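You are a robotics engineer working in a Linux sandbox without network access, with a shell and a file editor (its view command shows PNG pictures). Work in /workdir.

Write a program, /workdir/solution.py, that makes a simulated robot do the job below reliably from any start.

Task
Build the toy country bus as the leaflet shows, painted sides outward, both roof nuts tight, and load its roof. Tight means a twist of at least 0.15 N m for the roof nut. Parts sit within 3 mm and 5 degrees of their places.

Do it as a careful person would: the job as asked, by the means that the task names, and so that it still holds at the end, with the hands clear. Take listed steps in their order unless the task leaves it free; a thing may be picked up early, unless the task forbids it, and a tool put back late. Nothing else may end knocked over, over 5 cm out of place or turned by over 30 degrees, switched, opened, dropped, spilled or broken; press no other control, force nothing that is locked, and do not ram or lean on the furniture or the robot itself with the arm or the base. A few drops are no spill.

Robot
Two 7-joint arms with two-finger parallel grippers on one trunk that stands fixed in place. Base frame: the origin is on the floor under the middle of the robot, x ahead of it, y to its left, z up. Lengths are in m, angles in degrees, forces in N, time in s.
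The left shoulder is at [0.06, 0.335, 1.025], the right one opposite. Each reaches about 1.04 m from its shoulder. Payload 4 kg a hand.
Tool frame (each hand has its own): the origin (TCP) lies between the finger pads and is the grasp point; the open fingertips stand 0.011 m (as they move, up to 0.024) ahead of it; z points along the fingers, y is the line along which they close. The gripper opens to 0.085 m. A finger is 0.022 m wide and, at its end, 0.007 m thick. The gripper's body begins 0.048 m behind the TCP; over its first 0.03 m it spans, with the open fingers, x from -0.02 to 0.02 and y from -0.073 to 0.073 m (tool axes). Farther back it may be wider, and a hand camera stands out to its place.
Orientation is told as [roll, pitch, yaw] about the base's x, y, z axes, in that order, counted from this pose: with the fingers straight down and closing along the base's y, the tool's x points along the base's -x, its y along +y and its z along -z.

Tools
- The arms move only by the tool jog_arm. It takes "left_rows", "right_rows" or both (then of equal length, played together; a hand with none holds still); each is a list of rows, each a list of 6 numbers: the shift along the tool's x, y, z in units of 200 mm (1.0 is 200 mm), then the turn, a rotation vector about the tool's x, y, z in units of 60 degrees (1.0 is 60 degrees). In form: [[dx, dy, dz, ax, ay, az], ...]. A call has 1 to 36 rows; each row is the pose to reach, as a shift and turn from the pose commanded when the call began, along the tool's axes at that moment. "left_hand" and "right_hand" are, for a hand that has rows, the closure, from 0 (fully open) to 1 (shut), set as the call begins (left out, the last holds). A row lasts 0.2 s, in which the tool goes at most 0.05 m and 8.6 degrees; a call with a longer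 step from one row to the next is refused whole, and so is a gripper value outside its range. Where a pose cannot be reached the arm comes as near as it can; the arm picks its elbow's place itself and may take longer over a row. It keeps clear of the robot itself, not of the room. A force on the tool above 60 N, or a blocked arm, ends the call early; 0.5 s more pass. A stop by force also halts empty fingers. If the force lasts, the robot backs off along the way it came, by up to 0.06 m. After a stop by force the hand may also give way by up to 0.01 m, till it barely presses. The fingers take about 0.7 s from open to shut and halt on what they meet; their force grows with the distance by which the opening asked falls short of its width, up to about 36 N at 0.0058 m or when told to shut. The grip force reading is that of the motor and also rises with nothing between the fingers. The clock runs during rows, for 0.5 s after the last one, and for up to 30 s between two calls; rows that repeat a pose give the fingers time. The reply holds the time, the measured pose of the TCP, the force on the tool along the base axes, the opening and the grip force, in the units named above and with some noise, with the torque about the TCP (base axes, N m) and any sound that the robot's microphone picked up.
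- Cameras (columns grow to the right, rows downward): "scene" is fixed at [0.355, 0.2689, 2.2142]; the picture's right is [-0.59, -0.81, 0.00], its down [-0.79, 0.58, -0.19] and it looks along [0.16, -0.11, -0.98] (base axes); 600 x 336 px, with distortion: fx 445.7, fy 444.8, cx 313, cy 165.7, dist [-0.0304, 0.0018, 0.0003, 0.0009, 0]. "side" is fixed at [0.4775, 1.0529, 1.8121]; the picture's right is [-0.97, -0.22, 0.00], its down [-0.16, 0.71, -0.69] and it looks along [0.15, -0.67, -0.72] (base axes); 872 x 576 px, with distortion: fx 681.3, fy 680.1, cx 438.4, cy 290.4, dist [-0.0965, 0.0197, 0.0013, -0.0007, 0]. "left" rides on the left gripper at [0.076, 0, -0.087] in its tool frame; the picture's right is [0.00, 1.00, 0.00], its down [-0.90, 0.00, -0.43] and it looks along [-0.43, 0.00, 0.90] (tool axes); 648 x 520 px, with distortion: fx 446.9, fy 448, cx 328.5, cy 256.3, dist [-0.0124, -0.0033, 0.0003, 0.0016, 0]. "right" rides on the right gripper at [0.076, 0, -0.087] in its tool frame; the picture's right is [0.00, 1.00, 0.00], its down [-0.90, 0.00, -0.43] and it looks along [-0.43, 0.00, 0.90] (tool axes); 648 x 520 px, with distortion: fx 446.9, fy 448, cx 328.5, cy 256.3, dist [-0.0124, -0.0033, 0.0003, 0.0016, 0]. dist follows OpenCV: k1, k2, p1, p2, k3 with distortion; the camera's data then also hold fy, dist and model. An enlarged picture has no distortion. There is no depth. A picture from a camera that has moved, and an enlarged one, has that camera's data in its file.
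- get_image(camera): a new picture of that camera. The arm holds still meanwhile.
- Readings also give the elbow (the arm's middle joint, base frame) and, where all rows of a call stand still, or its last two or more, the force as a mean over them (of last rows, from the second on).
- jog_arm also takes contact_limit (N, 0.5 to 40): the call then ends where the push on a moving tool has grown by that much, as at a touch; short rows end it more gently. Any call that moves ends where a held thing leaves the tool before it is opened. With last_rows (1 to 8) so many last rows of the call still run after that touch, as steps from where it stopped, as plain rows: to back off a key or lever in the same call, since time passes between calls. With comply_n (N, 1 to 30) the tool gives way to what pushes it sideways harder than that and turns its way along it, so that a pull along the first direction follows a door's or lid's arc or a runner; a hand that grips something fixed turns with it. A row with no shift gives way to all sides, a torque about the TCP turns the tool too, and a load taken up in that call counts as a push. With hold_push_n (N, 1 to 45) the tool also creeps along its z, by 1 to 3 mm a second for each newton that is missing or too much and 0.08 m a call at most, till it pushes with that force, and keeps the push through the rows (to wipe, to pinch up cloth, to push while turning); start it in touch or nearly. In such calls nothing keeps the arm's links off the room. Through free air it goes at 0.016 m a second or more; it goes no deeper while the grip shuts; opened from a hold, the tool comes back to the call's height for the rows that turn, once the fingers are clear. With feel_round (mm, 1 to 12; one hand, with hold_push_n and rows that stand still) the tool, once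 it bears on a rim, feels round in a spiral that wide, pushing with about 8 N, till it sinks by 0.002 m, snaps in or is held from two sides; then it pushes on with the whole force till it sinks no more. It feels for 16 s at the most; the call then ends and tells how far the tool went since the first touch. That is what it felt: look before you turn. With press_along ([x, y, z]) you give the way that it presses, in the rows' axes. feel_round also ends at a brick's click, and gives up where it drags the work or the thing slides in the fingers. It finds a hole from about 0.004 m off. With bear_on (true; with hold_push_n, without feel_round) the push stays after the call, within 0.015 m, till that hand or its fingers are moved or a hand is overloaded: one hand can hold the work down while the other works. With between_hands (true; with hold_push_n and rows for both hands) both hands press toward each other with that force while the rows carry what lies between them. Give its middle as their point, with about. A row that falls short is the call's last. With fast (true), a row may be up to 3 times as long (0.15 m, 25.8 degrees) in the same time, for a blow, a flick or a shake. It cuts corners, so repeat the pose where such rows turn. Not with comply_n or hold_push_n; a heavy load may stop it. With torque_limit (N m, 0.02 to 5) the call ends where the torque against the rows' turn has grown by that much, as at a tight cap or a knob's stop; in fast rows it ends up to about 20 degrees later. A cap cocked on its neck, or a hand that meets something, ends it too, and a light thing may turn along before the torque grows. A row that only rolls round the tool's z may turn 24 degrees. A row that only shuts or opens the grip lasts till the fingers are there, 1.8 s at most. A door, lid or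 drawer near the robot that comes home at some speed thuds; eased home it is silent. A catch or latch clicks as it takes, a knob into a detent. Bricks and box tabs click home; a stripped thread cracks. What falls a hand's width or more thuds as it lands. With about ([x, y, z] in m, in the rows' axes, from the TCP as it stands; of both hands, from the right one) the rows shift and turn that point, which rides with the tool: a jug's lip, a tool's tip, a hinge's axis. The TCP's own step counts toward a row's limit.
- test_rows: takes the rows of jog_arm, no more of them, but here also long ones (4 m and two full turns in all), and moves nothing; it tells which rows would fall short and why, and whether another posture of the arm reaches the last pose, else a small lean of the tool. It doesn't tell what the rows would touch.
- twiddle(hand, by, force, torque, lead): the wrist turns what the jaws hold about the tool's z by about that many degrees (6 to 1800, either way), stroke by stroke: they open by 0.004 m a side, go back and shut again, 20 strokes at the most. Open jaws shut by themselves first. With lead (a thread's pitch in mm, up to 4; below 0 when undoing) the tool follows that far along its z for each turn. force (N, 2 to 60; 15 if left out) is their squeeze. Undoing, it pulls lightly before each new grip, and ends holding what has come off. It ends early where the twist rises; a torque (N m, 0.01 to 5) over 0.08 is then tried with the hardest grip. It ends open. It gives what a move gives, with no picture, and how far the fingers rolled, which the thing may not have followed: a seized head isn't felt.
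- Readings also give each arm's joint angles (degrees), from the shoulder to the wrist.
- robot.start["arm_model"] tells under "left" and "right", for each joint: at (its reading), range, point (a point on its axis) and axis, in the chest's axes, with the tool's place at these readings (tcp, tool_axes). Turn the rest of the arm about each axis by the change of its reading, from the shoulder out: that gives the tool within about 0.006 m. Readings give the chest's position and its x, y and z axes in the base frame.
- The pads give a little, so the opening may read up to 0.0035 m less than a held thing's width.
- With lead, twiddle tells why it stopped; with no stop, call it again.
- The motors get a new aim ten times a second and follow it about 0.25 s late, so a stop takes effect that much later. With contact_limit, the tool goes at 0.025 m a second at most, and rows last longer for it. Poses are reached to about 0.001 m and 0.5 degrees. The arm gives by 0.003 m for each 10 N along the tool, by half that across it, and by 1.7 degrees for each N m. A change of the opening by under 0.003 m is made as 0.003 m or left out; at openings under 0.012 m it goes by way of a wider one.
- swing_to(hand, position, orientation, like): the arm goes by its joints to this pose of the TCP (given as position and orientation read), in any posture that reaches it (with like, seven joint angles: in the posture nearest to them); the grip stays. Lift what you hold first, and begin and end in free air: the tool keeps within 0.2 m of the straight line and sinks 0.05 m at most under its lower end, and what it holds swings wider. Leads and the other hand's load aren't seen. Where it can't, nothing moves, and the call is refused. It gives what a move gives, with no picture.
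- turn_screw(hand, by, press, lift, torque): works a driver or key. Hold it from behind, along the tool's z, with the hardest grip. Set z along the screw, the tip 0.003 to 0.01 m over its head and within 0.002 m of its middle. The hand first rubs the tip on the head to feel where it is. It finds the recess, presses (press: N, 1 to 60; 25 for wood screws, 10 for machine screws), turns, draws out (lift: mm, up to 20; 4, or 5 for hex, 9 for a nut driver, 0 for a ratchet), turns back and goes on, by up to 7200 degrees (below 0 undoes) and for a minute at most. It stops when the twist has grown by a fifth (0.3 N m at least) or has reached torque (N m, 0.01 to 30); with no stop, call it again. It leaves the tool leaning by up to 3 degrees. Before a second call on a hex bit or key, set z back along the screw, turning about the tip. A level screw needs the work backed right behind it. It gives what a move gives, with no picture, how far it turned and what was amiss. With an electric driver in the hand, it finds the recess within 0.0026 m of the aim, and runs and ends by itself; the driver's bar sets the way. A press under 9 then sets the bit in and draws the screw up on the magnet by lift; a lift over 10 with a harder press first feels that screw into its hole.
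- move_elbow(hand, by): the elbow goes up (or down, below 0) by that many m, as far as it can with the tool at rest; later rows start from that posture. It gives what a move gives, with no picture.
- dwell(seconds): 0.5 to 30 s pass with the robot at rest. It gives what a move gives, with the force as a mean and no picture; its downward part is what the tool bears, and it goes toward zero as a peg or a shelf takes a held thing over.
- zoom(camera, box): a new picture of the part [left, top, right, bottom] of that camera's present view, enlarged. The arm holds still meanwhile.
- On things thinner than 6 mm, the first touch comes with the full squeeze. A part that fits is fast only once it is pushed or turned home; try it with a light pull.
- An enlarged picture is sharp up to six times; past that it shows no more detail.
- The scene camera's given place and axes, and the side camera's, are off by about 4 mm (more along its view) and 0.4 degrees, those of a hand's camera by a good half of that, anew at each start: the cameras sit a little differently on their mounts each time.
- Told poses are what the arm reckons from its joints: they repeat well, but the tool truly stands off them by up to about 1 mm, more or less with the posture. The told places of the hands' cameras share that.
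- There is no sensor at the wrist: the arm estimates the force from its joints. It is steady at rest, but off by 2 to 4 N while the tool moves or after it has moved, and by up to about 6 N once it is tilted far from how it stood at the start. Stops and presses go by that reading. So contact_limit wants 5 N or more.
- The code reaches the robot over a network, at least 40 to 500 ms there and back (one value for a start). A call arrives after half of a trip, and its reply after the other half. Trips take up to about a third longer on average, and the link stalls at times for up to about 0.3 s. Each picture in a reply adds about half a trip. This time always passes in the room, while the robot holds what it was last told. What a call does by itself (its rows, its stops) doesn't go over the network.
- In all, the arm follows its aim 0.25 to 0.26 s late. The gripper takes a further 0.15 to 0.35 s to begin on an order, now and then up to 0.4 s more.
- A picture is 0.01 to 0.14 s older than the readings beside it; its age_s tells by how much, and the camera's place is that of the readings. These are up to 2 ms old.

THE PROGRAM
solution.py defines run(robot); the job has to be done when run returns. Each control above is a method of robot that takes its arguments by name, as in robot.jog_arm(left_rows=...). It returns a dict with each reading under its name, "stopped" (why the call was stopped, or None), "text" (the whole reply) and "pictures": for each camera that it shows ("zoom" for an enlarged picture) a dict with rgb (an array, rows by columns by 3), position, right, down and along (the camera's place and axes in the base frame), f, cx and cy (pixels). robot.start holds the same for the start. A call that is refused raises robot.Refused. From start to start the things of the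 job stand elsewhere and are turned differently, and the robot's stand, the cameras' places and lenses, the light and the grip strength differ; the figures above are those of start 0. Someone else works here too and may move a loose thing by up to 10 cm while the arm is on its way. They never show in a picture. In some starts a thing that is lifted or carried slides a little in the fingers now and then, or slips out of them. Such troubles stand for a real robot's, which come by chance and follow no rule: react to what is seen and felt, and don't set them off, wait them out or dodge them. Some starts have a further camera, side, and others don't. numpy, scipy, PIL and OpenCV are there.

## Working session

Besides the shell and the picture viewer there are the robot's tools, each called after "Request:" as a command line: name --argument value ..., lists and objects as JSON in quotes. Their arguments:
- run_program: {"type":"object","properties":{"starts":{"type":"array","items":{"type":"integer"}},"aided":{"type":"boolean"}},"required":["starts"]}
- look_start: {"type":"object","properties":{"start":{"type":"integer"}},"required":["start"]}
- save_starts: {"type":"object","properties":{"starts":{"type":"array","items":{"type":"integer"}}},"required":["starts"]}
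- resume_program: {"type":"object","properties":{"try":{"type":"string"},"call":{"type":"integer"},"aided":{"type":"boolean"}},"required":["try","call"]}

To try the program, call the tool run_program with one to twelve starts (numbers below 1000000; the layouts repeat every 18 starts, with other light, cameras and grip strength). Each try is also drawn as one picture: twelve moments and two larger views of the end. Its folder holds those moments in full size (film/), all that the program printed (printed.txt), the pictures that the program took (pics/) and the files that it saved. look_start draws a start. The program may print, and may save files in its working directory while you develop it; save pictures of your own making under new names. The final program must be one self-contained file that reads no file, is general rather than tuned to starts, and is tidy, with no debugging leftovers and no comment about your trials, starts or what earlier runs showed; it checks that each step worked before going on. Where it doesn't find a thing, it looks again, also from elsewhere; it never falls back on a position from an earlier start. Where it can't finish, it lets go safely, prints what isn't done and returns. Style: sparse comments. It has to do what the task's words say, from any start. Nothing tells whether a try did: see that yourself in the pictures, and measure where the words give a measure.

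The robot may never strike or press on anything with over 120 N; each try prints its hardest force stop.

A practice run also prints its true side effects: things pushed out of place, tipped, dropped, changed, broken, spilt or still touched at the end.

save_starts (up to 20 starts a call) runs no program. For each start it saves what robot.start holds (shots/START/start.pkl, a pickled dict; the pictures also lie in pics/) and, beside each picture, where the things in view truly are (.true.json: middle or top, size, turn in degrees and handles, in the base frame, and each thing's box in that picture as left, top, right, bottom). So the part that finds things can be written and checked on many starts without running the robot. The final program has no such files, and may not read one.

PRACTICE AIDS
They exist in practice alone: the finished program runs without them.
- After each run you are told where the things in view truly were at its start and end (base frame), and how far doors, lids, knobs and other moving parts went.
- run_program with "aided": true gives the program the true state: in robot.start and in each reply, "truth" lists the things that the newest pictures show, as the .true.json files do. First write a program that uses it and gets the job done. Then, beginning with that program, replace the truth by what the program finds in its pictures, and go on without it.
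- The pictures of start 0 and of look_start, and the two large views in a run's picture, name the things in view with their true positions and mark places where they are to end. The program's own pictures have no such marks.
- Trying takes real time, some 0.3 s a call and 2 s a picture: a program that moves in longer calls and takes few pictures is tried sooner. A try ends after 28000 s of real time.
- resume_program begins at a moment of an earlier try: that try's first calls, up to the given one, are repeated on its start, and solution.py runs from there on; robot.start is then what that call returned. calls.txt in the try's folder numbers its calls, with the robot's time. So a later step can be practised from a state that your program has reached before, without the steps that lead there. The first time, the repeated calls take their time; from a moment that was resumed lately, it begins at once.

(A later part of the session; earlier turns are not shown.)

```bash
cd /workdir; wc -l src/*.py; cat src/p0_head.py src/p1_shapes.py src/p2_models.py
```

```text
   74 src/p0_head.py
  192 src/p1_shapes.py
   82 src/p2_models.py
  124 src/p3_fit.py
  186 src/p4_arm.py
  306 src/p5_find.py
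  184 src/p6_plan.py
  278 src/p7_bench.py
  425 src/p8_job.py
 1851 total
"""Builds the toy country bus: finds the parts with the hand cameras, fits them in the
leaflet's order, tightens the roof nuts and loads the roof."""
import collections
import contextlib
import functools
import itertools

import cv2
import numpy as np
from numpy.linalg import inv
from scipy.ndimage import gaussian_filter
from scipy.spatial import ConvexHull
from scipy.spatial.transform import Rotation

MM = 1e-3
UP = np.array([0.0, 0.0, 1.0])
HANDS = ('left', 'right')


# ---------------------------------------------------------------- frames

def unit(v):
    v = np.asarray(v, float)
    return v / np.maximum(np.linalg.norm(v, axis=-1, keepdims=True), 1e-12)


def frame(position=(0, 0, 0), axes=None):
    T = np.eye(4)
    T[:3, 3] = position
    if axes is not None:
        T[:3, :3] = axes
    return T


def turn(axis, degrees):
    return frame(axes=Rotation.from_euler(axis, degrees, degrees=True).as_matrix())


def upright(x, y, z, yaw):
    return frame((x, y, z)) @ turn('z', yaw)


def raised(T, height):
    return frame(height * UP) @ T


def apply(T, points):
    return np.asarray(points) @ T[:3, :3].T + T[:3, 3]


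def twist(step):
    return frame(step[:3], Rotation.from_rotvec(step[3:]).as_matrix())


def untwist(T):
    return np.r_[T[:3, 3], Rotation.from_matrix(T[:3, :3]).as_rotvec()]


def gap(A, B):
    """Distance (m) and angle (degrees) between two poses."""
    step = untwist(inv(A) @ B)
    return np.linalg.norm(step[:3]), np.degrees(np.linalg.norm(step[3:]))


def yaw_of(T):
    return np.degrees(np.arctan2(T[1, 0], T[0, 0]))


def wrap(degrees):
    return (degrees + 180) % 360 - 180


def spread(mm, degrees):
    return np.r_[np.ones(3) * mm * MM, np.radians(np.ones(3) * degrees)]


# ---------------------------------------------------------------- shapes (given in mm)

class Solid:
    """A convex piece. A decal is a flat patch of paint that faces one way."""

    def __init__(self, points, paint=None, bevel=0.0, decal=None):
        self.points = points = np.array(points, float) * MM
        self.paint, self.bevel, self.decal = paint, bevel * MM, decal
        self.hull = hull = ConvexHull(points)
        self.planes, face = np.unique(hull.equations.round(6) + 0.0, axis=0, return_inverse=True)
        self.edges = [(*points[np.delete(corners, k)], self.planes[face[i], :3], self.planes[face[j], :3])
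                      for i, corners in enumerate(hull.simplices)
                      for k, j in enumerate(hull.neighbors[i]) if face[i] < face[j]]
        self.middle = (points.min(0) + points.max(0)) / 2
        self.radius = np.linalg.norm(points - self.middle, axis=1).max()

    def holds(self, points):
        return (points @ self.planes[:, :3].T + self.planes[:, 3]).max(-1) < 0

    def moved(self, T):
        return Solid(apply(T, self.points) / MM, self.paint, self.bevel / MM,
                     None if self.decal is None else T[:3, :3] @ self.decal)

    def scatter(self, spacing):
        """Points strewn over the surface, with their normals."""
        chance = np.random.default_rng(1)
        corners = self.points[self.hull.simplices]
        area = np.linalg.norm(np.cross(corners[:, 1] - corners[:, 0], corners[:, 2] - corners[:, 0]), axis=1) / 2
        face = np.searchsorted(area.cumsum(), np.arange(0.5 * spacing ** 2, area.sum(), spacing ** 2))
        shares = chance.dirichlet((1, 1, 1), len(face))
        return np.einsum('ij,ijk->ik', shares, corners[face]), self.hull.equations[face, :3]

    def sample(self, spacing):
        """Points along the edges and, more thinly, on the faces."""
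        edges = [np.linspace(a, b, int(np.linalg.norm(b - a) / spacing) + 2)[1:-1] for a, b, _, _ in self.edges]
        return np.vstack([self.points, self.scatter(2 * spacing)[0], *edges])


def box(x, y, z, paint=None, bevel=0.0, decal=None):
    x, y, z = [(-s, s) if np.isscalar(s) else s for s in (x, y, z)]
    return Solid(list(itertools.product(x, y, z)), paint, bevel, decal)


def lathe(centre, profile, paint=None, axis=2, sides=16, decal=None):
    """A body turned about an axis, from (place along the axis, radius) pairs."""
    angles = (np.arange(sides) + 0.5) * 2 * np.pi / sides
    rings = [np.insert(np.c_[np.cos(angles), np.sin(angles)] * r + centre, axis, h, axis=1) for h, r in profile]
    return Solid(np.vstack(rings), paint, decal=decal)


def disc(centre, z, radius, paint):
    return lathe(centre, [(z, radius), (z + 0.05, radius)], paint, sides=20, decal=(0, 0, 1))


def peg(x, y, z):
    return lathe((x, y), [(z, 3), (z + 7.5, 3), (z + 9, 1.6)], 'peg', sides=12)


def stud(z):
    return lathe((0, 0), [(z, 2.95), (z + 15, 2.95), (z + 16, 2.0)], 'brass', sides=12)


class Shape:
    """Solids in a part's own frame: x to the bus's rear, z up, origin between its holes.

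    mark is the paint that tells the part's front from its back."""

    def __init__(self, solids, spacing=2.5, mark=None, is_round=False):
        self.solids, self.mark, self.is_round = solids, mark, is_round
        self.body = [s for s in solids if s.decal is None]
        self.points = np.vstack([s.points for s in self.body])
        self.middle = (self.points.min(0) + self.points.max(0)) / 2
        self.radius = np.linalg.norm(self.points - self.middle, axis=1).max()
        rows = []
        for owner, solid in enumerate(self.body + [s for s in solids if s.decal is not None]):
            for a, b, n1, n2 in solid.edges:
                length = np.linalg.norm(b - a)
                if solid.decal is not None:
                    if max(n1 @ solid.decal, n2 @ solid.decal) < 0.99:
                        continue
                    n1 = n2 = np.array(solid.decal, float)
                count = max(1, int(length / (spacing * MM)) - 1)
                inset = solid.bevel * (n1 + n2) / (1 + n1 @ n2)
                smooth = solid.decal is None and n1 @ n2 > 0.85
                for k in range(count):
                    rows.append(np.r_[a + (b - a) * (k + 1) / (count + 1) - inset, unit(b - a), n1, n2,
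                                      solid.bevel, smooth, min(1.0, length / (spacing * MM)), owner])
        self.edge = np.array(rows)

    def skin(self):
        """Points on the outer surface, their normals and their paints."""
        spacing = np.sqrt(ConvexHull(self.points).area / 900)
        points, normals, paints = [], [], []
        for solid in filter(lambda s: s.paint, self.solids):
            p, n = solid.scatter(spacing)
            bare = ~np.any([other.holds(p + 0.025 * MM * n) for other in self.solids], axis=0)
            points, normals, paints = points + [p[bare]], normals + [n[bare]], paints + [solid.paint] * bare.sum()
        return np.vstack(points), np.vstack(normals), np.array(paints)

    def cloud(self):
        return np.vstack([solid.sample(5 * MM) for solid in self.body])

    def centre(self):
        """The centre of mass."""
        return np.average([s.points.mean(0) for s in self.body], 0, [s.hull.volume for s in self.body])

    def rests(self):
        """The poses in which the shape lies still over the origin, the upright one first."""
        planes = np.unique(ConvexHull(self.points).equations.round(4) + 0.0, axis=0)
        found = []
        for plane in planes[np.argsort(planes[:, 2])]:
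            up = -unit(plane[:3])
            T = frame(axes=Rotation.align_vectors([UP], [up])[0].as_matrix())
            points = apply(T, self.points - self.centre)
            foot = points[points[:, 2] < points[:, 2].min() + 0.1 * MM]
            margin = -ConvexHull(foot[:, :2], qhull_options='QJ').equations[:, 2].max()
            if margin > max(1.5 * MM, -0.04 * foot[0, 2]) and not (self.is_round and abs(up[1]) > 0.01):
                found.append(frame((*-apply(T, self.middle)[:2], -apply(T, self.points)[:, 2].min())) @ T)
        return found

    def rest_like(self, T):
        return max(self.rests, key=lambda rest: rest[2, :3] @ T[2, :3])

    def unrolled(self, T):
        """A round shape that doesn't stand is rolled about its axis until its y lies level."""
        if self.is_round and abs(T[2, 2]) < 0.995:
            return T @ turn('z', np.degrees(np.arctan2(T[2, 1], T[2, 0])))
        return T

    def laid(self, T, level):
        """The pose nearest to T in which the shape rests on that level."""
        rest = self.rest_like(T)
        tip = Rotation.align_vectors([UP], [T[:3, :3] @ rest[2, :3]])[0].as_matrix()
        T = frame(apply(T, self.middle), tip @ T[:3, :3]) @ frame(-self.middle)
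        return raised(T, level + rest[2, 3] - T[2, 3])

    def misfit(self, T, goal):
        """How far the foot stands above its place at the most, and how far beside it."""
        if self.is_round:
            T = T @ turn('z', yaw_of(inv(T) @ goal))
        foot = 0.8 * self.points[self.points[:, 2] < self.points[:, 2].min() + MM]
        off = apply(T, foot) - apply(goal, foot)
        return off[:, 2].max(), np.linalg.norm(off[:, :2], axis=1).max()

    def offset(self, T, U):
        """How far the shape's points lie apart in two poses at the most."""
        if self.is_round:
            T = T @ turn('z', yaw_of(inv(T) @ U))
        return np.linalg.norm(apply(T, self.points) - apply(U, self.points), axis=1).max()

    def holds(self, points):
        return np.any([solid.holds(points) for solid in self.body], axis=0)

    def outline(self, eye):
        """Points, directions and weights of the edges that face an eye given in this frame."""
        centre, along, n1, n2 = np.split(self.edge[:, :12], 4, axis=1)
        bevel, smooth, weight, owner = self.edge[:, 12:].T
        ray = unit(eye - centre)
        face1, face2 = (ray * n1).sum(1), (ray * n2).sum(1)
        rim = (face1 > 0) != (face2 > 0)
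        crease = (face1 > 0) & (face2 > 0) & (smooth == 0)
        outward = unit(np.cross(along, ray))
        outward *= np.sign((outward * (n1 + n2)).sum(1))[:, None]
        points = centre + bevel[:, None] * np.where(rim[:, None], outward, unit(n1 + n2))
        keep = (rim | crease) & (np.abs((along * ray).sum(1)) < 0.97)
        keep[keep] = ~hidden(self.body, points[keep], eye, -0.15 * MM, owner[keep])
        return points[keep], along[keep], (weight * np.where(crease & (bevel > 0), 0.3, 1.0))[keep]


def hidden(solids, points, eye, margin, owner=-1):
    """Which points have one of the solids between them and the eye."""
    ray = eye - points
    reach = unit(ray)
    blocked = np.zeros(len(points), bool)
    for k, solid in enumerate(solids):
        offset = solid.middle - points
        miss = (offset ** 2).sum(1) - np.maximum((offset * reach).sum(1), 0) ** 2
        near = np.flatnonzero((miss < (solid.radius + 2 * abs(margin)) ** 2) & ~blocked & (owner != k))
        if len(near):
            room = margin - solid.planes[:, 3] - points[near] @ solid.planes[:, :3].T
            rate = ray[near] @ solid.planes[:, :3].T
            t = room / np.where(np.abs(rate) < 1e-12, 1e-12, rate)
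            enter = np.where(rate <= -1e-12, t, 0).max(1)
            leave = np.where(rate > -1e-12, t, 1).min(1)
            blocked[near] = enter < leave
    return blocked


SEAT_X = dict(green=-45.5, orange=-3.5, purple=38.5, teal=80.5)
SCREEN_X, TAIL_X, BOARD_X, BOARD_Y = -84.5, 122.5, 19.0, 45.0
DECK_PEGS = ([(-158.6, -20), (-158.6, 20), (-135.6, 0), (-108.6, 0), (155.5, 14), (155.5, 38)]
             + [(x, y) for x in (SCREEN_X, TAIL_X) for y in (-30, 30)]
             + [(x, y) for x in SEAT_X.values() for y in (-22, 22)]
             + [(BOARD_X + x, y) for x in (-74.5, 74.5) for y in (-BOARD_Y, BOARD_Y)])
ROOF_PEGS = [(-122, -25), (-122, 25), (-58, 22), (-34, 22), (-58, -22), (-34, -22),
             (2, 24), (26, 24), (12, -22), (66, 0)]
ROOF_HOLES, ROOF_TOP = (-96.7, 110.3), 8.5


# The leaflet's steps: each part with what it stands on and its place there (mm, degrees).
STEPS = [('bonnet', 'chassis', (-122.1, 0, 0, 0)), ('grille', 'chassis', (-158.6, 0, 0, 0)),
         ('tailboard', 'chassis', (TAIL_X, 0, 0, 0)), ('windscreen', 'chassis', (SCREEN_X, 0, 0, 0)),
         *[(f'{paint} seat', 'chassis', (x, 0, 0, 0)) for paint, x in SEAT_X.items()],
         ('board', 'chassis', (BOARD_X, BOARD_Y, 0, 180)), ('board', 'chassis', (BOARD_X, -BOARD_Y, 0, 0)),
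         ('roof', 'chassis', (SCREEN_X - ROOF_HOLES[0], 0, 88, 0)),
         *[('nut', 'roof', (x, 0, ROOF_TOP, 0)) for x in ROOF_HOLES],
         ('ladder', 'chassis', (155.5, 26, 0, 0)), ('crest', 'roof', (-122.2, 0, ROOF_TOP, 0)),
         ('wheel', 'roof', (66.2, 0, ROOF_TOP, 0)), ('churn', 'roof', (12.1, -22, ROOF_TOP, 0)),
         ('suitcase', 'roof', (14.1, 24, ROOF_TOP, 0)), ('oranges', 'roof', (-46, 22, ROOF_TOP, 0)),
         ('sack', 'roof', (-46, -22, ROOF_TOP, 0))]
LOCKED_IN = [k for k, (kind, _, _) in enumerate(STEPS) if kind.split()[-1] in ('tailboard', 'windscreen', 'seat', 'board', 'nut')]
ALIKE_BOTH_WAYS = ('bonnet', 'ladder', 'suitcase', 'oranges', 'sack')


def seat(paint):
    return Shape([box(13, 37, (0, 20), paint), box((5, 13), 37, (20, 49.5), paint, 2.0)])


def make_shapes():
    arch = [(28, 28), (24.2, 34.5), (14, 39.3), (0, 41)]
    shapes = {
        'chassis': Shape(
            [box((-167.2, 168.2), 52, (-11.5, 0), 'wood'), box((-160, 150), 35, (-30, -12), 'black')]
            + [lathe((x, -28), [(s * 55.5, 19.5), (s * 58, 22), (s * 66, 22), (s * 68, 19.5)], 'black', axis=1, sides=24)
               for x in (-123, 74.5) for s in (-1, 1)]
            + [peg(x, y, 0) for x, y in DECK_PEGS], spacing=3.0),
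        'bonnet': Shape([box(28, 28, (0, 28), 'red'), Solid([(x, s * y, z) for x in (-27.7, 27.7) for s in (-1, 1) for y, z in arch], 'red')]),
        'grille': Shape([box(7, 34, (0, 42), 'grey'), box((-17, -7), 45, (0.5, 10), 'black', 1.5)]
                        + [lathe((y, 28), [(-10, 5), (-7, 7)], 'yellow', axis=0) for y in (-22, 22)]),
        'windscreen': Shape(
            [box(8, 50, (0, 44), 'yellow'), box(6, 50, (78, 88), 'yellow', 1.0), stud(88),
             lathe((-22, 32), [(8, 12), (12, 12)], 'black', axis=0)]
            + [box(5, y, (44, 78), 'yellow', 1.0) for y in ((-50, -40), (40, 50))] + [box(4.5, 3, (44, 78), 'yellow', 1.0)],
            mark='black'),
        'tailboard': Shape([box(8, 50, (0, 88), 'blue'), stud(88),
                            box((8, 8.05), 44, (8, 80), 'not blue', decal=(1, 0, 0))], mark='not blue'),
        'board': Shape([box(93.5, 6, (0, 22), 'cream'),
                        box(92, (-6.05, -6), (1, 21), 'not cream', decal=(0, -1, 0))], mark='not cream'),
        'roof': Shape(
            [box((-130, 129.4), 56, (0, ROOF_TOP), 'cream')] + [box((-72.7, 86.7), y, (ROOF_TOP, 22.6), 'red', 1.0) for y in ((-55.7, -49.6), (49.6, 55.7))]
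            + [peg(x, y, ROOF_TOP) for x, y in ROOF_PEGS] + [disc((x, 0), ROOF_TOP, 3.7, 'black') for x in ROOF_HOLES], spacing=3.0),
        'nut': Shape([lathe((0, 0), [(2.5, 13), (12, 13)], 'brass', sides=12), lathe((0, 0), [(0, 7), (2.5, 7)], 'black'),
                      disc((0, 0), 12, 3.4, 'black')], is_round=True),
        'ladder': Shape([box(11, 20, (0, 14), 'red')]
                        + [box(4, y, (14, 104), 'red', 1.0) for y in ((-19, -13), (13, 19))]
                        + [box(3, 13, (z - 2.5, z + 2.5), 'cream', 1.0) for z in (30, 52, 74, 96)]),
        'crest': Shape([box(6, 42, (0, 22), 'green'),
                        box((-6.05, -6), 40, (2, 20), 'not green', decal=(-1, 0, 0))], mark='not green'),
        'wheel': Shape([lathe((0, 0), [(0, 22), (14, 22)], 'black', sides=24),
                        disc((0, 0), 14, 12.6, 'yellow'), disc((0, 0), 14.05, 3.5, 'black')], is_round=True),
        'churn': Shape([lathe((0, 0), [(0, 13.8), (29, 13.8), (36.5, 9)], 'grey'),
                        lathe((0, 0), [(36.5, 9.2), (42.7, 9.2)], 'grey')], is_round=True),
        'suitcase': Shape([box(24, 10, (0, 34), 'brown')]
                          + [box(x, 10.3, (2, 34.2), 'cream') for x in ((-16, -12), (12, 16))]),
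        'oranges': Shape([box(21, 16, (0, 22), 'peg')]
                         + [lathe((x, y), [(22, 6.2), (25, 5.4), (27.3, 3.1), (28.2, 0.5)], 'orange', sides=8)
                            for x in (-13, 0, 13) for y in (-7.2, 7.2)]),
        'sack': Shape([box(21, 14, (0, 13), 'tan'), box(24, 17, (12.5, 30.5), 'tan', 7.5)]
                      + [box(17, y, (31, 31.05), 'green', decal=(0, 0, 1)) for y in ((-6.5, -3.5), (3.5, 6.5))]),
        'table': Shape([box(350, 550, (-30, 0), 'table')], spacing=8.0),
        'leaflet': Shape([Solid([(x, y, z) for x in (-210, 210) for y, z in ((0, 0), (0, 5), (148, 262), (151, 260))], 'paper'),
                          box(210, (5, 190), (0, 3))], spacing=6.0),
    }
    shapes.update({f'{paint} seat': seat(paint) for paint in SEAT_X})
    return shapes


SHAPES = make_shapes()
```

```bash
cd /workdir; cat src/p3_fit.py src/p4_arm.py
```

```text
# ---------------------------------------------------------------- pictures and edge fitting

Fit = collections.namedtuple('Fit', 'pose quality extent')


class View:
    """A picture, freed of distortion, with its camera's pose and the things that may block it."""

    def __init__(self, picture, mount=np.eye(4)):
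        self.rgb = picture['rgb']
        self.K = np.array([[picture['f'], 0, picture['cx']],
                           [0, picture.get('fy', picture['f']), picture['cy']], [0, 0, 1.0]])
        if 'dist' in picture:
            self.rgb = cv2.undistort(self.rgb, self.K, np.array(picture['dist'], float))
        axes = Rotation.from_matrix(np.c_[picture['right'], picture['down'], picture['along']])
        self.told = frame(picture['position'], axes.as_matrix())
        self.pose = self.told @ mount
        self.size = np.array(self.rgb.shape[1::-1])
        self.tone = self.rgb.astype(np.float32) + 40
        self.blockers = []

    @property
    def eye(self):
        return self.pose[:3, 3]

    def project(self, points):
        local = apply(inv(self.pose), points)
        return (local / np.maximum(local[..., 2:], 1e-3)) @ self.K[:2].T

    def cast(self, pixel, z):
        """Where a pixel's ray meets the level z."""
        ray = self.pose[:3, :3] @ np.linalg.solve(self.K, np.r_[pixel, 1])
        return self.eye + ray * (z - self.eye[2]) / min(ray[2], -1e-3)

    def sees(self, points, others=()):
        pixels = self.project(points)
        seen = ((pixels > 6) & (pixels < self.size - 7)).all(1)
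        for shape, T in [*self.blockers, *others]:
            back = inv(T)
            seen[seen] = ~hidden(shape.body, apply(back, points[seen]), apply(back, self.eye), 0.0)
        return seen


class Profiles:
    """Edge strength across a shape's outline in one view, and how the outline moves with the pose."""

    def __init__(self, view, shape, T, basis, sigma, others):
        points, along, weight = shape.outline(apply(inv(T), view.eye))
        points, along = apply(T, points), along @ T[:3, :3].T
        seen = view.sees(points, others)
        points, along, self.weight = points[seen], along[seen], weight[seen]
        self.points, self.count = points, len(points)
        if not self.count:
            return
        pixels = view.project(points)
        tangent = unit(view.project(points + 1e-4 * along) - pixels)
        normal = tangent @ np.array([[0, 1.0], [-1.0, 0]])
        shift = np.stack([((view.project(points + 1e-5 * axis) - pixels) * normal).sum(1) / 1e-5
                          for axis in basis[:3, :3].T], 1)
        self.J = np.c_[shift, np.cross(apply(inv(basis), points), shift)]
        self.doubt = np.median(np.linalg.norm(self.J * sigma, axis=1))
        self.step = max(0.5, self.doubt / 6)
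        self.offsets = np.arange(-30, 31) * self.step
        tone = cv2.GaussianBlur(view.tone, (0, 0), max(0.7, self.step))
        lines = 0
        for slide in (-1.5, 0, 1.5):
            grid = (pixels + slide * tangent)[:, None] + self.offsets[None, :, None] * normal[:, None]
            lines = lines + cv2.remap(tone, grid.astype(np.float32), None, cv2.INTER_LINEAR,
                                      borderMode=cv2.BORDER_REPLICATE) / 3
        rise = np.gradient(lines, axis=1) / min(self.step, 1.0)
        slope, contrast = np.linalg.norm(rise, axis=2), np.linalg.norm(rise / lines, axis=2)
        strength = contrast ** 2 / (contrast ** 2 + 0.04 ** 2)
        left, mid, right = slope[:, :-2], slope[:, 1:-1], slope[:, 2:]
        peak = (mid > left) & (mid >= right)
        self.peaks = np.pad(np.where(peak, strength[:, 1:-1], 0), ((0, 0), (1, 1)))
        bend = np.minimum(left - 2 * mid + right, -1e-9)
        self.places = self.offsets + np.pad(np.where(peak, (left - right) / (2 * bend), 0), ((0, 0), (1, 1))) * self.step

    def score(self, steps):
        blurred = cv2.GaussianBlur(self.peaks.astype(np.float32), (13, 1), 1.6)
        index = np.clip(np.rint(steps @ self.J.T / self.step).astype(int) + 30, 0, 60)
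        return np.minimum(blurred, 0.25)[np.arange(self.count), index] @ self.weight

    def pull(self, step, width):
        """For each sample, the offset to the edges near it and the trust in that."""
        miss = self.places - (self.J @ step)[:, None]
        share = self.peaks * np.exp(-0.5 * (miss / (width * self.step)) ** 2)
        total = share.sum(1)
        return (share * miss).sum(1) / np.maximum(total, 1e-9), total / (total + 0.15)


def fit(shape, T, views, sigma, others=(), axes=None):
    """Moves the pose T until the shape's edges lie on those in the views.

    sigma is the doubt in T along and about the axes (the base's if left out).
    Returns the pose, the share of the outline that found an edge, and how much of the outline shows."""
    chance = np.random.default_rng(0)
    basis = frame(apply(T, shape.middle), axes)
    total = np.zeros(6)
    for scale in (1.0, 0.35, 0.1, 0.0):
        now = basis @ twist(total) @ inv(basis) @ T
        centre = basis @ frame(total[:3])
        sets = [Profiles(view, shape, now, centre, sigma * scale, others) for view in views]
        sets = [s for s in sets if s.count > 4]
        if not sets:
            return Fit(T, 0.0, 0.0)
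        step = np.zeros(6)
        if max(s.doubt for s in sets) > 0.8:
            steps = chance.normal(size=(2500, 6)) * sigma * scale
            steps[0] = 0
            step = steps[np.argmax(sum(s.score(steps) for s in sets))]
        for width in (3.0, 2.5, 2.0, 1.5, 1.5, 1.5):
            H, g = np.diag(sigma ** -2.0), -(total + step) / sigma ** 2
            for s in sets:
                miss, trust = s.pull(step, width)
                w = trust * s.weight / (2.5 * s.step) ** 2 / (1 + s.weight.sum() / 30)
                H, g = H + s.J.T @ (s.J * w[:, None]), g + s.J.T @ (w * miss)
            step = step + np.linalg.solve(H, g)
        extent = sum(s.weight.sum() for s in sets)
        quality = sum(s.pull(step, 2.0)[1] @ s.weight for s in sets) / extent / 0.87
        total = np.r_[total[:3] + step[:3], untwist(twist(step) @ twist(total))[3:]]
    return Fit(basis @ twist(total) @ inv(basis) @ T, quality, extent)


# ---------------------------------------------------------------- the arms

DOWN = np.diag([-1.0, 1.0, -1.0, 1.0])
CAMERA = frame(np.array([75.8, 0, -86.75]) * MM) @ turn('y', -25.48) @ turn('z', 90)
WIDE = 85 * MM
UPPER_ARM, FOREARM, WRIST = 0.4208, 0.3143, 0.3095
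STRETCH = UPPER_ARM + FOREARM - 5 * MM


class Trouble(Exception):
    """A step that did not work out."""


def tool_pose(position, yaw, lean=(0, 0)):
    """The hand pointing down, rolled by yaw, then tipped by a level rotation vector (degrees)."""
    return twist(np.r_[position, np.radians(lean), 0]) @ turn('z', yaw) @ DOWN


def fingertip(width):
    """How far the fingertips stand ahead of the TCP at this opening."""
    return np.sqrt((57.15 * MM) ** 2 - (width / 2 - 5 * MM) ** 2) - 32.5 * MM


def open_pads():
    half, tip = 42.65, fingertip(85.3 * MM) / MM
    profile = [(10.85, tip - 37.1), (10.85, tip - 4), (10.3, tip - 2), (8.85, tip - 0.55), (6.85, tip)]
    return Shape([Solid([(s * x, side * (half + y), z) for x, z in profile for s in (-1, 1) for y in layer])
                  for side in (-1, 1) for layer in ((0, 1.5), (1.5, 6.7))], spacing=1.5)


@functools.lru_cache(None)
def gripper(millimetres):
    """The hand's solids in the tool frame at an opening."""
    h, t = millimetres / 2, fingertip(millimetres * MM) / MM
    links = [(11.0, [(h, t), (h + 7, t), (h + 7, t - 37.5), (h, t - 37.5)]),
             (7.5, [(h + 6, t - 6), (h + 13.5, t - 15), (h + 13.5, t - 38), (h + 6, t - 38)]),
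             (14.5, [(h + 6, t - 36), (h + 15, t - 33), (h + 33, t - 41), (h + 33, t - 56), (h + 3, t - 50)]),
             (15.0, [(h + 34, t - 42), (h + 20, t - 50), (45, -96), (68, -96), (max(66, h + 34), -68)]),
             (19.5, [(h + 2, t - 38), (h + 15, t - 38), (h + 15, t - 52), (22, -90), (4, -90), (h + 1, t - 48)])]
    fingers = [Solid([(s * x, side * y, z) for y, z in profile for s in (-1, 1)])
               for x, profile in links for side in (-1, 1)]
    camera = Solid([(x, y, z) for x, z in ((58, -93), (88, -80), (104, -110), (85, -140), (30, -140)) for y in (-19, 19)])
    return Shape(fingers + [
        box(22, 40, (-100, -47)), lathe((0, 0), [(-140, 41), (-76, 41)]), box((-58, -28), 19, (-126, -81)), camera,
        lathe((0, 0), [(-360, 50), (-140, 50)]), box((0, 90), 48, (-200, -133))], spacing=1000)


class Arm:
    def __init__(self, robot, hand):
        self.robot, self.hand = robot, hand
        self.side = 1 if hand == 'left' else -1
        self.shoulder = np.array(robot.start['chest position']) + robot.start['arm_model'][hand]['point'][1]
        self.note(robot.start)
        self.aim, self.readings = self.pose, 1
        self.mount, self.bias = np.eye(4), np.eye(4)
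        self.held, self.span = None, None
        self.grip = self.first_grip = None

    def note(self, reply):
        turned = Rotation.from_euler('xyz', reply[f'{self.hand}_orientation'], degrees=True)
        self.pose = frame(reply[f'{self.hand}_position'], turned.as_matrix()) @ DOWN
        self.width = reply[f'{self.hand}_gripper_width']
        self.roll = reply[f'{self.hand}_joint angles'][6]
        self.force = np.array(reply[f'{self.hand}_ft_force'])

    @property
    def tool(self):
        """The tool's pose as the camera's data tell it, which differs a little from the readings."""
        return self.pose @ self.bias

    def attitude(self, T):
        """The yaw and lean that tool_pose takes, with the yaw within the last joint's travel."""
        axis = np.cross(-UP, T[:3, 2])
        lean = unit(axis) * np.arctan2(np.linalg.norm(axis), -T[2, 2])
        middle = 180 + self.bearing(T) - (self.side * self.roll if T is self.aim else 0)
        yaw = yaw_of(twist(np.r_[0, 0, 0, -lean]) @ T @ DOWN)
        return middle + wrap(yaw - middle), np.degrees(lean[:2])

    def bearing(self, T):
        x, y, _ = T[:3, 3] - WRIST * T[:3, 2] - self.shoulder
        return np.degrees(np.arctan2(y, x))

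    def slack(self, T):
        """How far the pose lies within this arm's reach (m); below zero it is out of reach."""
        reach = T[:3, 3] - WRIST * T[:3, 2] - self.shoulder
        distance = np.linalg.norm(reach)
        slack = STRETCH - distance
        if slack < 0:
            return slack
        ahead = reach / distance
        along = (UPPER_ARM ** 2 - FOREARM ** 2 + distance ** 2) / (2 * distance)
        elbow = along * ahead + np.sqrt(max(UPPER_ARM ** 2 - along ** 2, 0)) * unit(UP - ahead[2] * ahead)
        bend = np.degrees(np.arccos(np.clip(unit(reach - elbow) @ T[:3, 2], -1, 1)))
        roll = abs(self.attitude(T)[0] - 180 - self.bearing(T))
        return min(slack, (110 - bend) * 3 * MM, (135 - roll) * 3 * MM, distance - 0.33)

    def ease(self, T):
        """The slack at a pose and at the height that it is entered from."""
        slack = self.slack(raised(T, 30 * MM))
        return min(slack, self.slack(T)) if slack > -15 * MM else slack

    def within(self, T):
        """The pose, drawn level toward the shoulder if it is too far off."""
        reach = T[:3, 3] - WRIST * T[:3, 2] - self.shoulder
        level = np.sqrt(max(STRETCH ** 2 - reach[2] ** 2, 0))
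        return frame(unit(reach * (1, 1, 0)) * min(0, level - np.hypot(*reach[:2]))) @ T

    def viewpoint(self, eye, target):
        """The easiest pose that puts the camera at eye, looking at the target."""
        along = unit(np.subtract(target, eye))
        right = unit(np.cross(along, (1, 0, 0.01)))
        camera = frame(eye, np.c_[right, np.cross(along, right), along])
        poses = [camera @ turn('z', roll) @ inv(CAMERA) for roll in range(0, 360, 15)]
        return max(poses, key=lambda T: min(self.slack(T), 30 * MM) + 0.002 * T[0, 0] - 0.03 * T[2, 2])

    def line(self, start, goal, step=45 * MM):
        """Poses from one to the other in steps that a row can take."""
        (yaw0, lean0), (yaw1, lean1) = self.attitude(start), self.attitude(goal)
        swing = np.hypot(yaw1 - yaw0, np.linalg.norm(lean1 - lean0))
        shift = goal[:3, 3] - start[:3, 3]
        count = int(max(np.linalg.norm(shift) / step, swing / 7.5)) + 1
        return [tool_pose(start[:3, 3] + s * shift, yaw0 + s * (yaw1 - yaw0), lean0 + s * (lean1 - lean0))
                for s in np.arange(1, count + 1) / count]

    def follow(self, poses, opening=None, **options):
        """Runs through the poses. Returns why it ended early, or None."""
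        if opening is not None:
            options[f'{self.hand}_hand'] = float(np.clip(1 - opening / WIDE, 0, 1))
        count = next((k for k, T in enumerate(poses) if k == 36 or (k and gap(self.aim, T)[1] > 165)), len(poses))
        rows = [(untwist(inv(self.aim) @ T) / np.repeat([0.2, np.pi / 3], 3)).tolist() for T in poses[:count]]
        reply = self.robot.jog_arm(**{f'{self.hand}_rows': rows}, **options)
        self.note(reply)
        stopped = reply['stopped'] or ('out of reach' if 'out of reach' in reply['text'] else None)
        if stopped:
            self.aim, self.readings = self.pose, 0
            return stopped
        self.aim = poses[count - 1]
        return self.follow(poses[count:], **options) if count < len(poses) else None

    def glide(self, goal, opening=None, step=45 * MM, **options):
        poses = self.line(self.aim, goal @ inv(self.bias), step)
        return self.follow([self.within(T) for T in poses], opening, **options)

    def settle(self):
        """In free air, draws the reckoned command toward the readings; a stop leaves it unsure."""
        self.readings += 1
        self.aim = self.aim @ twist(untwist(inv(self.aim) @ self.pose) * max(0.15, 1 / (self.readings + 0.3)))

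    def jaws(self, opening):
        self.follow([self.aim], opening)
        return self.width

    def grips(self):
        return self.width > max(self.span - 5 * MM, 1.5 * MM)

    def tighten(self, torque, pitch):
        """Turns what stands between the jaws clockwise: by how much, and whether the twist rose to the torque."""
        reply = self.robot.twiddle(hand=self.hand, by=1800, force=15, torque=torque, lead=pitch / MM)
        self.note(reply)
        self.aim, self.readings = self.pose, 0
        return reply['fingers rolled'], 'rose to the torque' in (reply['stopped'] or '')

    def picture(self):
        return self.robot.get_image(camera=self.hand)['pictures'][self.hand]

    def view(self, picture):
        """The picture as a view that knows where this hand was."""
        view = View(picture, self.mount)
        view.tool = view.told @ inv(CAMERA)
        view.blockers = [(Shape(gripper(round(self.width / MM)).body[:10], spacing=1000), view.tool)]
        return view

    def look(self):
        view = self.view(self.picture())
        self.bias = inv(self.pose) @ view.tool
        return view

    def calibrate(self, pictures):
        """Finds how the camera sits on its mount from where the open fingers show."""
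        views = [View(picture) for picture in pictures]
        for view in views:
            view.pose = CAMERA
        shift = fit(open_pads(), np.eye(4), views, spread(1.9, 0.2)).pose
        self.mount = inv(CAMERA) @ inv(shift) @ CAMERA
```

```bash
cd /workdir; cat src/p7_bench.py
```

```text
# ---------------------------------------------------------------- the table and what is known to be on it

TABLE = frame((0.87, 0.08, 0.74))
SEARCH_ORDER = ['chassis', 'roof', 'leaflet', 'tailboard', 'windscreen', 'bonnet', *(f'{paint} seat' for paint in SEAT_X),
                'board', 'board', 'crest', 'ladder', 'grille', 'sack', 'oranges', 'suitcase', 'nut', 'nut', 'wheel', 'churn']
SURE, LIKELY, FOUND = 0.68, 1.0, 1.45
SAG, PLAY, THREAD = 9 * MM, 3.5 * MM, 6 * MM


class Thing:
    """A part. Once it is fitted, base is what it stands on and step is its place in STEPS."""

    def __init__(self, kind):
        self.kind, self.shape = kind, SHAPES[kind]
        self.pose, self.base, self.step = None, None, None

    @property
    def middle(self):
        return apply(self.pose, self.shape.middle)

    @property
    def stands(self):
        return self.pose[2, 2] > 0.9


class Bench:
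    """Keeps track of the things and moves the arms among them."""

    def __init__(self, robot):
        self.robot = robot
        self.arms = [Arm(robot, hand) for hand in HANDS]
        self.table = TABLE
        self.things = [Thing(kind) for kind in SEARCH_ORDER]
        self.chassis, self.roof, self.leaflet = self.things[:3]
        self.active, self.assemblies = None, {}

    @property
    def level(self):
        return self.table[2, 3]

    def family(self, thing):
        """The thing and all that is fitted on it."""
        return [thing] + [rider for part in self.things if part.base is thing for rider in self.family(part)]

    def loose(self):
        return [thing for thing in self.things[1:] if not thing.base and thing is not self.leaflet]

    def site(self, step):
        """What the part of a step stands on, and its place there."""
        _, base, (x, y, z, yaw) = STEPS[step]
        return getattr(self, base), upright(x * MM, y * MM, z * MM, yaw)

    def sits(self, thing, step):
        """Whether a part is on the pegs of that step, or a nut on its stud."""
        base, place = self.site(step)
        above, beside = thing.shape.misfit(thing.pose, base.pose @ place)
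        return thing.stands and beside < PLAY and abs(above) < PLAY + THREAD * (thing.kind == 'nut')

    def join(self, thing, step):
        base, place = self.site(step)
        thing.pose, thing.base, thing.step = base.pose @ place, base, step

    def put(self, thing, T):
        """Gives the thing a new pose; all that is joined to it goes along."""
        shift = T @ inv(thing.pose)
        for member in self.family(self.chassis if thing.base else thing):
            member.pose = shift @ member.pose

    def placed(self, without=()):
        return [(t.shape, t.pose) for t in self.things if t.pose is not None and t not in without]

    def relief(self, without=()):
        return Relief(self.placed([*without, *(arm.held for arm in self.arms)]), self.table)

    def assembly(self, members):
        """One shape for things that are fitted together, in the frame of the first."""
        key = tuple((member, member.step) for member in members)
        if len(members) == 1:
            return members[0].shape
        if key not in self.assemblies:
            back = inv(members[0].pose)
            self.assemblies[key] = Shape([solid.moved(back @ t.pose) for t in members for solid in t.shape.solids], 3.0)
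        return self.assemblies[key]

    # ------------------------------------------------------------ moving

    def headroom(self, arm, relief, T, opening=None, grade=-1, sag=0.0):
        """How far the hand, with what it holds, must rise from the pose to stand clear."""
        lift = max(hand_lift(relief, width, T[:3, :3], T[None, :3, 3], grade % len(MARGINS))[0]
                   for width in {arm.width, opening or arm.width})
        return max(lift, relief.lift(apply(T @ arm.grip, arm.held.shape.cloud), grade) + sag) if arm.held else lift

    def move(self, arm, goal, opening=None, **options):
        """A straight move in free air."""
        stopped = arm.glide(goal, opening, **options)
        if stopped and stopped != 'out of reach':
            raise Trouble(f'the {arm.hand} arm was stopped: {stopped}')
        if arm.held and not arm.grips():
            raise Trouble(f'the {arm.held.kind} left the hand')
        arm.settle()

    def travel(self, arm, goal, opening=None):
        """Up, across and down to the goal, which the hand must be able to reach from above."""
        if self.active not in (None, arm):
            self.park(self.active)
        self.active = arm
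        relief, start = self.relief(), arm.tool
        way = [arm.within(T) for T in [start] + arm.line(arm.aim, goal, 12 * MM)]
        height = max(T[2, 3] + self.headroom(arm, relief, T, opening, sag=SAG) for T in way)
        if height > start[2, 3] + MM:
            self.move(arm, raised(arm.aim @ arm.bias, height - start[2, 3]))
        self.move(arm, raised(goal, max(0, height - goal[2, 3])), opening)
        if height > goal[2, 3] + 0.2 * MM:
            self.move(arm, goal, step=30 * MM)

    def park(self, arm):
        self.active = None
        self.travel(arm, tool_pose((0.42, 0.55 * arm.side, 1.03), 180, (0, -15)))
        self.active = None

    # ------------------------------------------------------------ looking

    def view_from(self, eye, target, arms=None):
        """A picture by whichever open hand gets there most easily."""
        poses = {arm: arm.viewpoint(eye, target) for arm in arms or self.arms}
        arm = max(poses, key=lambda a: min(a.slack(poses[a]), 30 * MM) + 5 * MM * (a is self.active))
        goal = arm.within(poses[arm])
        self.travel(arm, raised(goal, max(0, self.headroom(arm, self.relief(), goal, WIDE))), WIDE)
        return arm, arm.picture()

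    def look_at(self, target, offsets):
        eyes = (np.minimum(target + offset, (0.82, 1, 2)) for offset in offsets)
        return [arm.view(picture) for arm, picture in (self.view_from(eye, target) for eye in eyes)]

    def look_round(self, target, distance):
        return self.look_at(target, distance * unit([(0, 0.5, 1), (0.2, 0, 1), (-0.6, 0, 1), (0, -0.5, 1)]))

    def overview(self, shift=0.0):
        """Views of the whole table from above and from its near side."""
        x = self.table[0, 3] - 0.16 + shift
        views = []
        for arm, rows in zip(self.arms, ((0.1, 0.3, 0.5), (0.0, -0.17, -0.34))):
            stations = [((0.43, rows[0] + 0.1 * arm.side, self.level + 0.36), (x + 0.07, rows[0], self.level))]
            stations += [((x, y + shift, self.level + 0.41), (x, y + shift, self.level)) for y in rows]
            pictures = [self.view_from(eye, target, [arm])[1] for eye, target in stations]
            arm.calibrate(pictures)
            views += [arm.view(picture) for picture in pictures]
        return views

    def sights(self, views, without):
        sights = [Colours(view, self.table) for view in views]
        for sight in sights:
            sight.expect(self.placed(without))
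        return sights

    def survey(self):
        """Finds the table and everything on it."""
        for shift in (0.0, -0.05, 0.03):
            views = self.overview(shift)
            self.table = fit(SHAPES['table'], TABLE, views, np.r_[10 * MM, 10 * MM, 0.1 * MM, np.radians([0.01, 0.01, 1])]).pose
            self.park(self.active)
            scene = View(self.robot.get_image(camera='scene')['pictures']['scene'])
            sights = [Colours(view, self.table) for view in views + [scene]]
            for thing in sorted(self.things, key=lambda t: t.pose is None):
                if thing.pose is None:
                    found = (search(sights, thing.shape, self.table, self.placed(), range(-135, -44, 5)) if thing is self.leaflet
                             else search(sights[:-1], thing.shape, self.table, self.placed()))
                    thing.pose = found[0][1] if found and found[0][0] > FOUND else None
                for sight in sights if thing.pose is not None else ():
                    sight.open &= ~silhouette(sight.view, thing.shape, thing.pose, 1)
            missing = [thing.kind for thing in self.things if thing.pose is None and thing is not self.leaflet]
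            if not missing:
                break
        else:
            raise Trouble(f'these were not found: {", ".join(missing)}')
        for thing in self.loose():
            self.orient(thing, views)
            if thing.kind in ALIKE_BOTH_WAYS and thing.pose[:3, 0] @ self.chassis.pose[:3, 0] < 0:
                thing.pose = thing.pose @ turn('z', 180)

    def orient(self, thing, views=()):
        """Tells a standing part's front from its back by its mark."""
        if thing.shape.mark and thing.stands:
            score = mark_score(self.sights(views, [thing]), thing.shape, thing.pose)
            if abs(score) < 0.7:
                across = thing.pose[:3, int(thing.kind == 'board')]
                views = self.look_at(thing.middle, [0.24 * UP + side * 0.13 * across for side in (1, -1)])
                score += 2 * mark_score(self.sights(views, [thing]), thing.shape, thing.pose)
            if score < -0.3:
                thing.pose = thing.pose @ turn('z', 180)

    def refit(self, shape, T, views, near, far, without, axes=None, latest=None):
        """A fit with the usual doubt, or where that is clearly better a wide one from the latest pose."""
        others = self.placed(without)
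        close = fit(shape, T, views, near, others, axes)
        wide = fit(shape, T if latest is None else latest, views, far, others, axes)
        gain = wide.extent * (wide.quality - 0.6) - close.extent * (close.quality - 0.6)
        if wide.quality > close.quality + 0.05 and gain > 0.06 * close.extent + 5:
            return fit(shape, wide.pose, views, near, others, axes)
        return close

    def confirm(self, thing, *views):
        """Corrects the pose of a thing, and of what is fitted on it. False if it isn't there."""
        members = self.family(thing)
        shape = self.assembly(members)
        askew = thing in self.loose() and shape.offset(thing.pose, shape.laid(thing.pose, self.level)) > PLAY
        near, far = (np.r_[mm * MM, mm * MM, 0.8 * MM, np.radians([1.0 if askew else 0.15] * 2),
                           min(mm * MM / shape.radius, np.radians(degrees))] for mm, degrees in ((1.5, 1.5), (8, 8)))
        T, quality, _ = self.refit(shape, thing.pose, views, near, far, members)
        if quality > SURE:
            self.put(thing, T)
        return quality > SURE

    def confirm_held(self, arm, view):
        """Corrects where the held part sits in the fingers. False if it isn't seen there."""
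        thing = arm.held
        sag, closing = 2.0 if thing is self.roof else 0.3, view.tool[:3, 1]
        level = unit(np.cross(closing, UP))
        axes = np.c_[level, closing, np.cross(level, closing)]
        near, far = (np.r_[along * MM, 0.3 * MM, down * MM, np.radians([sag, degrees, 0.3])]
                     for along, down, degrees in ((1, 1, 0.7), (3, 6, 5)))
        pads = frame((0, 0, fingertip(arm.span) - 8 * MM))
        for swings in ([0], range(-96, 97, 12)):
            guesses = (view.tool @ pads @ turn('y', swing) @ inv(pads) @ arm.grip for swing in swings)
            fits = [self.refit(thing.shape, view.tool @ arm.first_grip, [view], near, far, [thing], axes, T) for T in guesses]
            T, quality, _ = max(fits, key=lambda found: (found.quality - SURE) * found.extent)
            if quality > SURE:
                arm.grip = inv(view.tool) @ T
                break
        thing.pose = view.tool @ arm.grip
        return quality > SURE

    def refind(self, thing, views):
        """Searches for a thing that isn't where it was: in these views, then on the whole table."""
        members, last = self.family(thing), thing.pose
        shape = self.assembly(members)
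        for everywhere in (False, True):
            views = views + self.overview() if everywhere else views
            sights, others = self.sights(views, members), self.placed(members)
            standing = search(sights, shape, self.table, others)[:1]
            if thing is self.chassis:
                if standing and standing[0][0] > FOUND:
                    return self.put(thing, standing[0][1])
                continue
            places = [*blobs(sights, shape, self.relief(members), self.table), *(apply(T, shape.middle) for _, T in standing)]
            merit, thing.pose = search_freely(sights, shape, places, self.level, others, last)
            if merit > LIKELY:
                close = self.look_round(thing.middle, 0.15 + shape.radius)
                merit, thing.pose = search_freely(self.sights(close, members), shape, [thing.middle], self.level, others, thing.pose)
                if merit > FOUND:
                    self.confirm(self.chassis, *close)
                    return self.orient(thing, close)
            thing.pose = last
        raise Trouble(f'the {thing.kind} was not found')

    def has_moved(self, thing, views):
        members = self.family(thing)
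        shape = self.assembly(members)
        T, quality, extent = fit(shape, thing.pose, views, spread(1, 1), self.placed(members))
        return extent > 60 and (quality < SURE or shape.offset(T, thing.pose) > PLAY)

    def review(self, focus):
        """Looks again at a thing and at all that is near it, and searches for what has moved."""
        views = self.look_round(focus.middle, 0.38)
        if not self.confirm(self.chassis, *views) and self.has_moved(self.chassis, views):
            self.refind(self.chassis, views)
        others = [t for t in self.loose() if t is not focus]
        if focus in self.loose():
            self.refind(focus, views)
        others += [t for t in self.things if t.base and self.family(t) == [t] and not (self.roof.base and t.step in LOCKED_IN)]
        for thing in (t for t in others if self.has_moved(t, views)):
            step, thing.base, thing.step = thing.step, None, None
            with contextlib.suppress(Trouble):
                self.refind(thing, views)
            if step is not None and self.sits(thing, step):
                self.join(thing, step)
```

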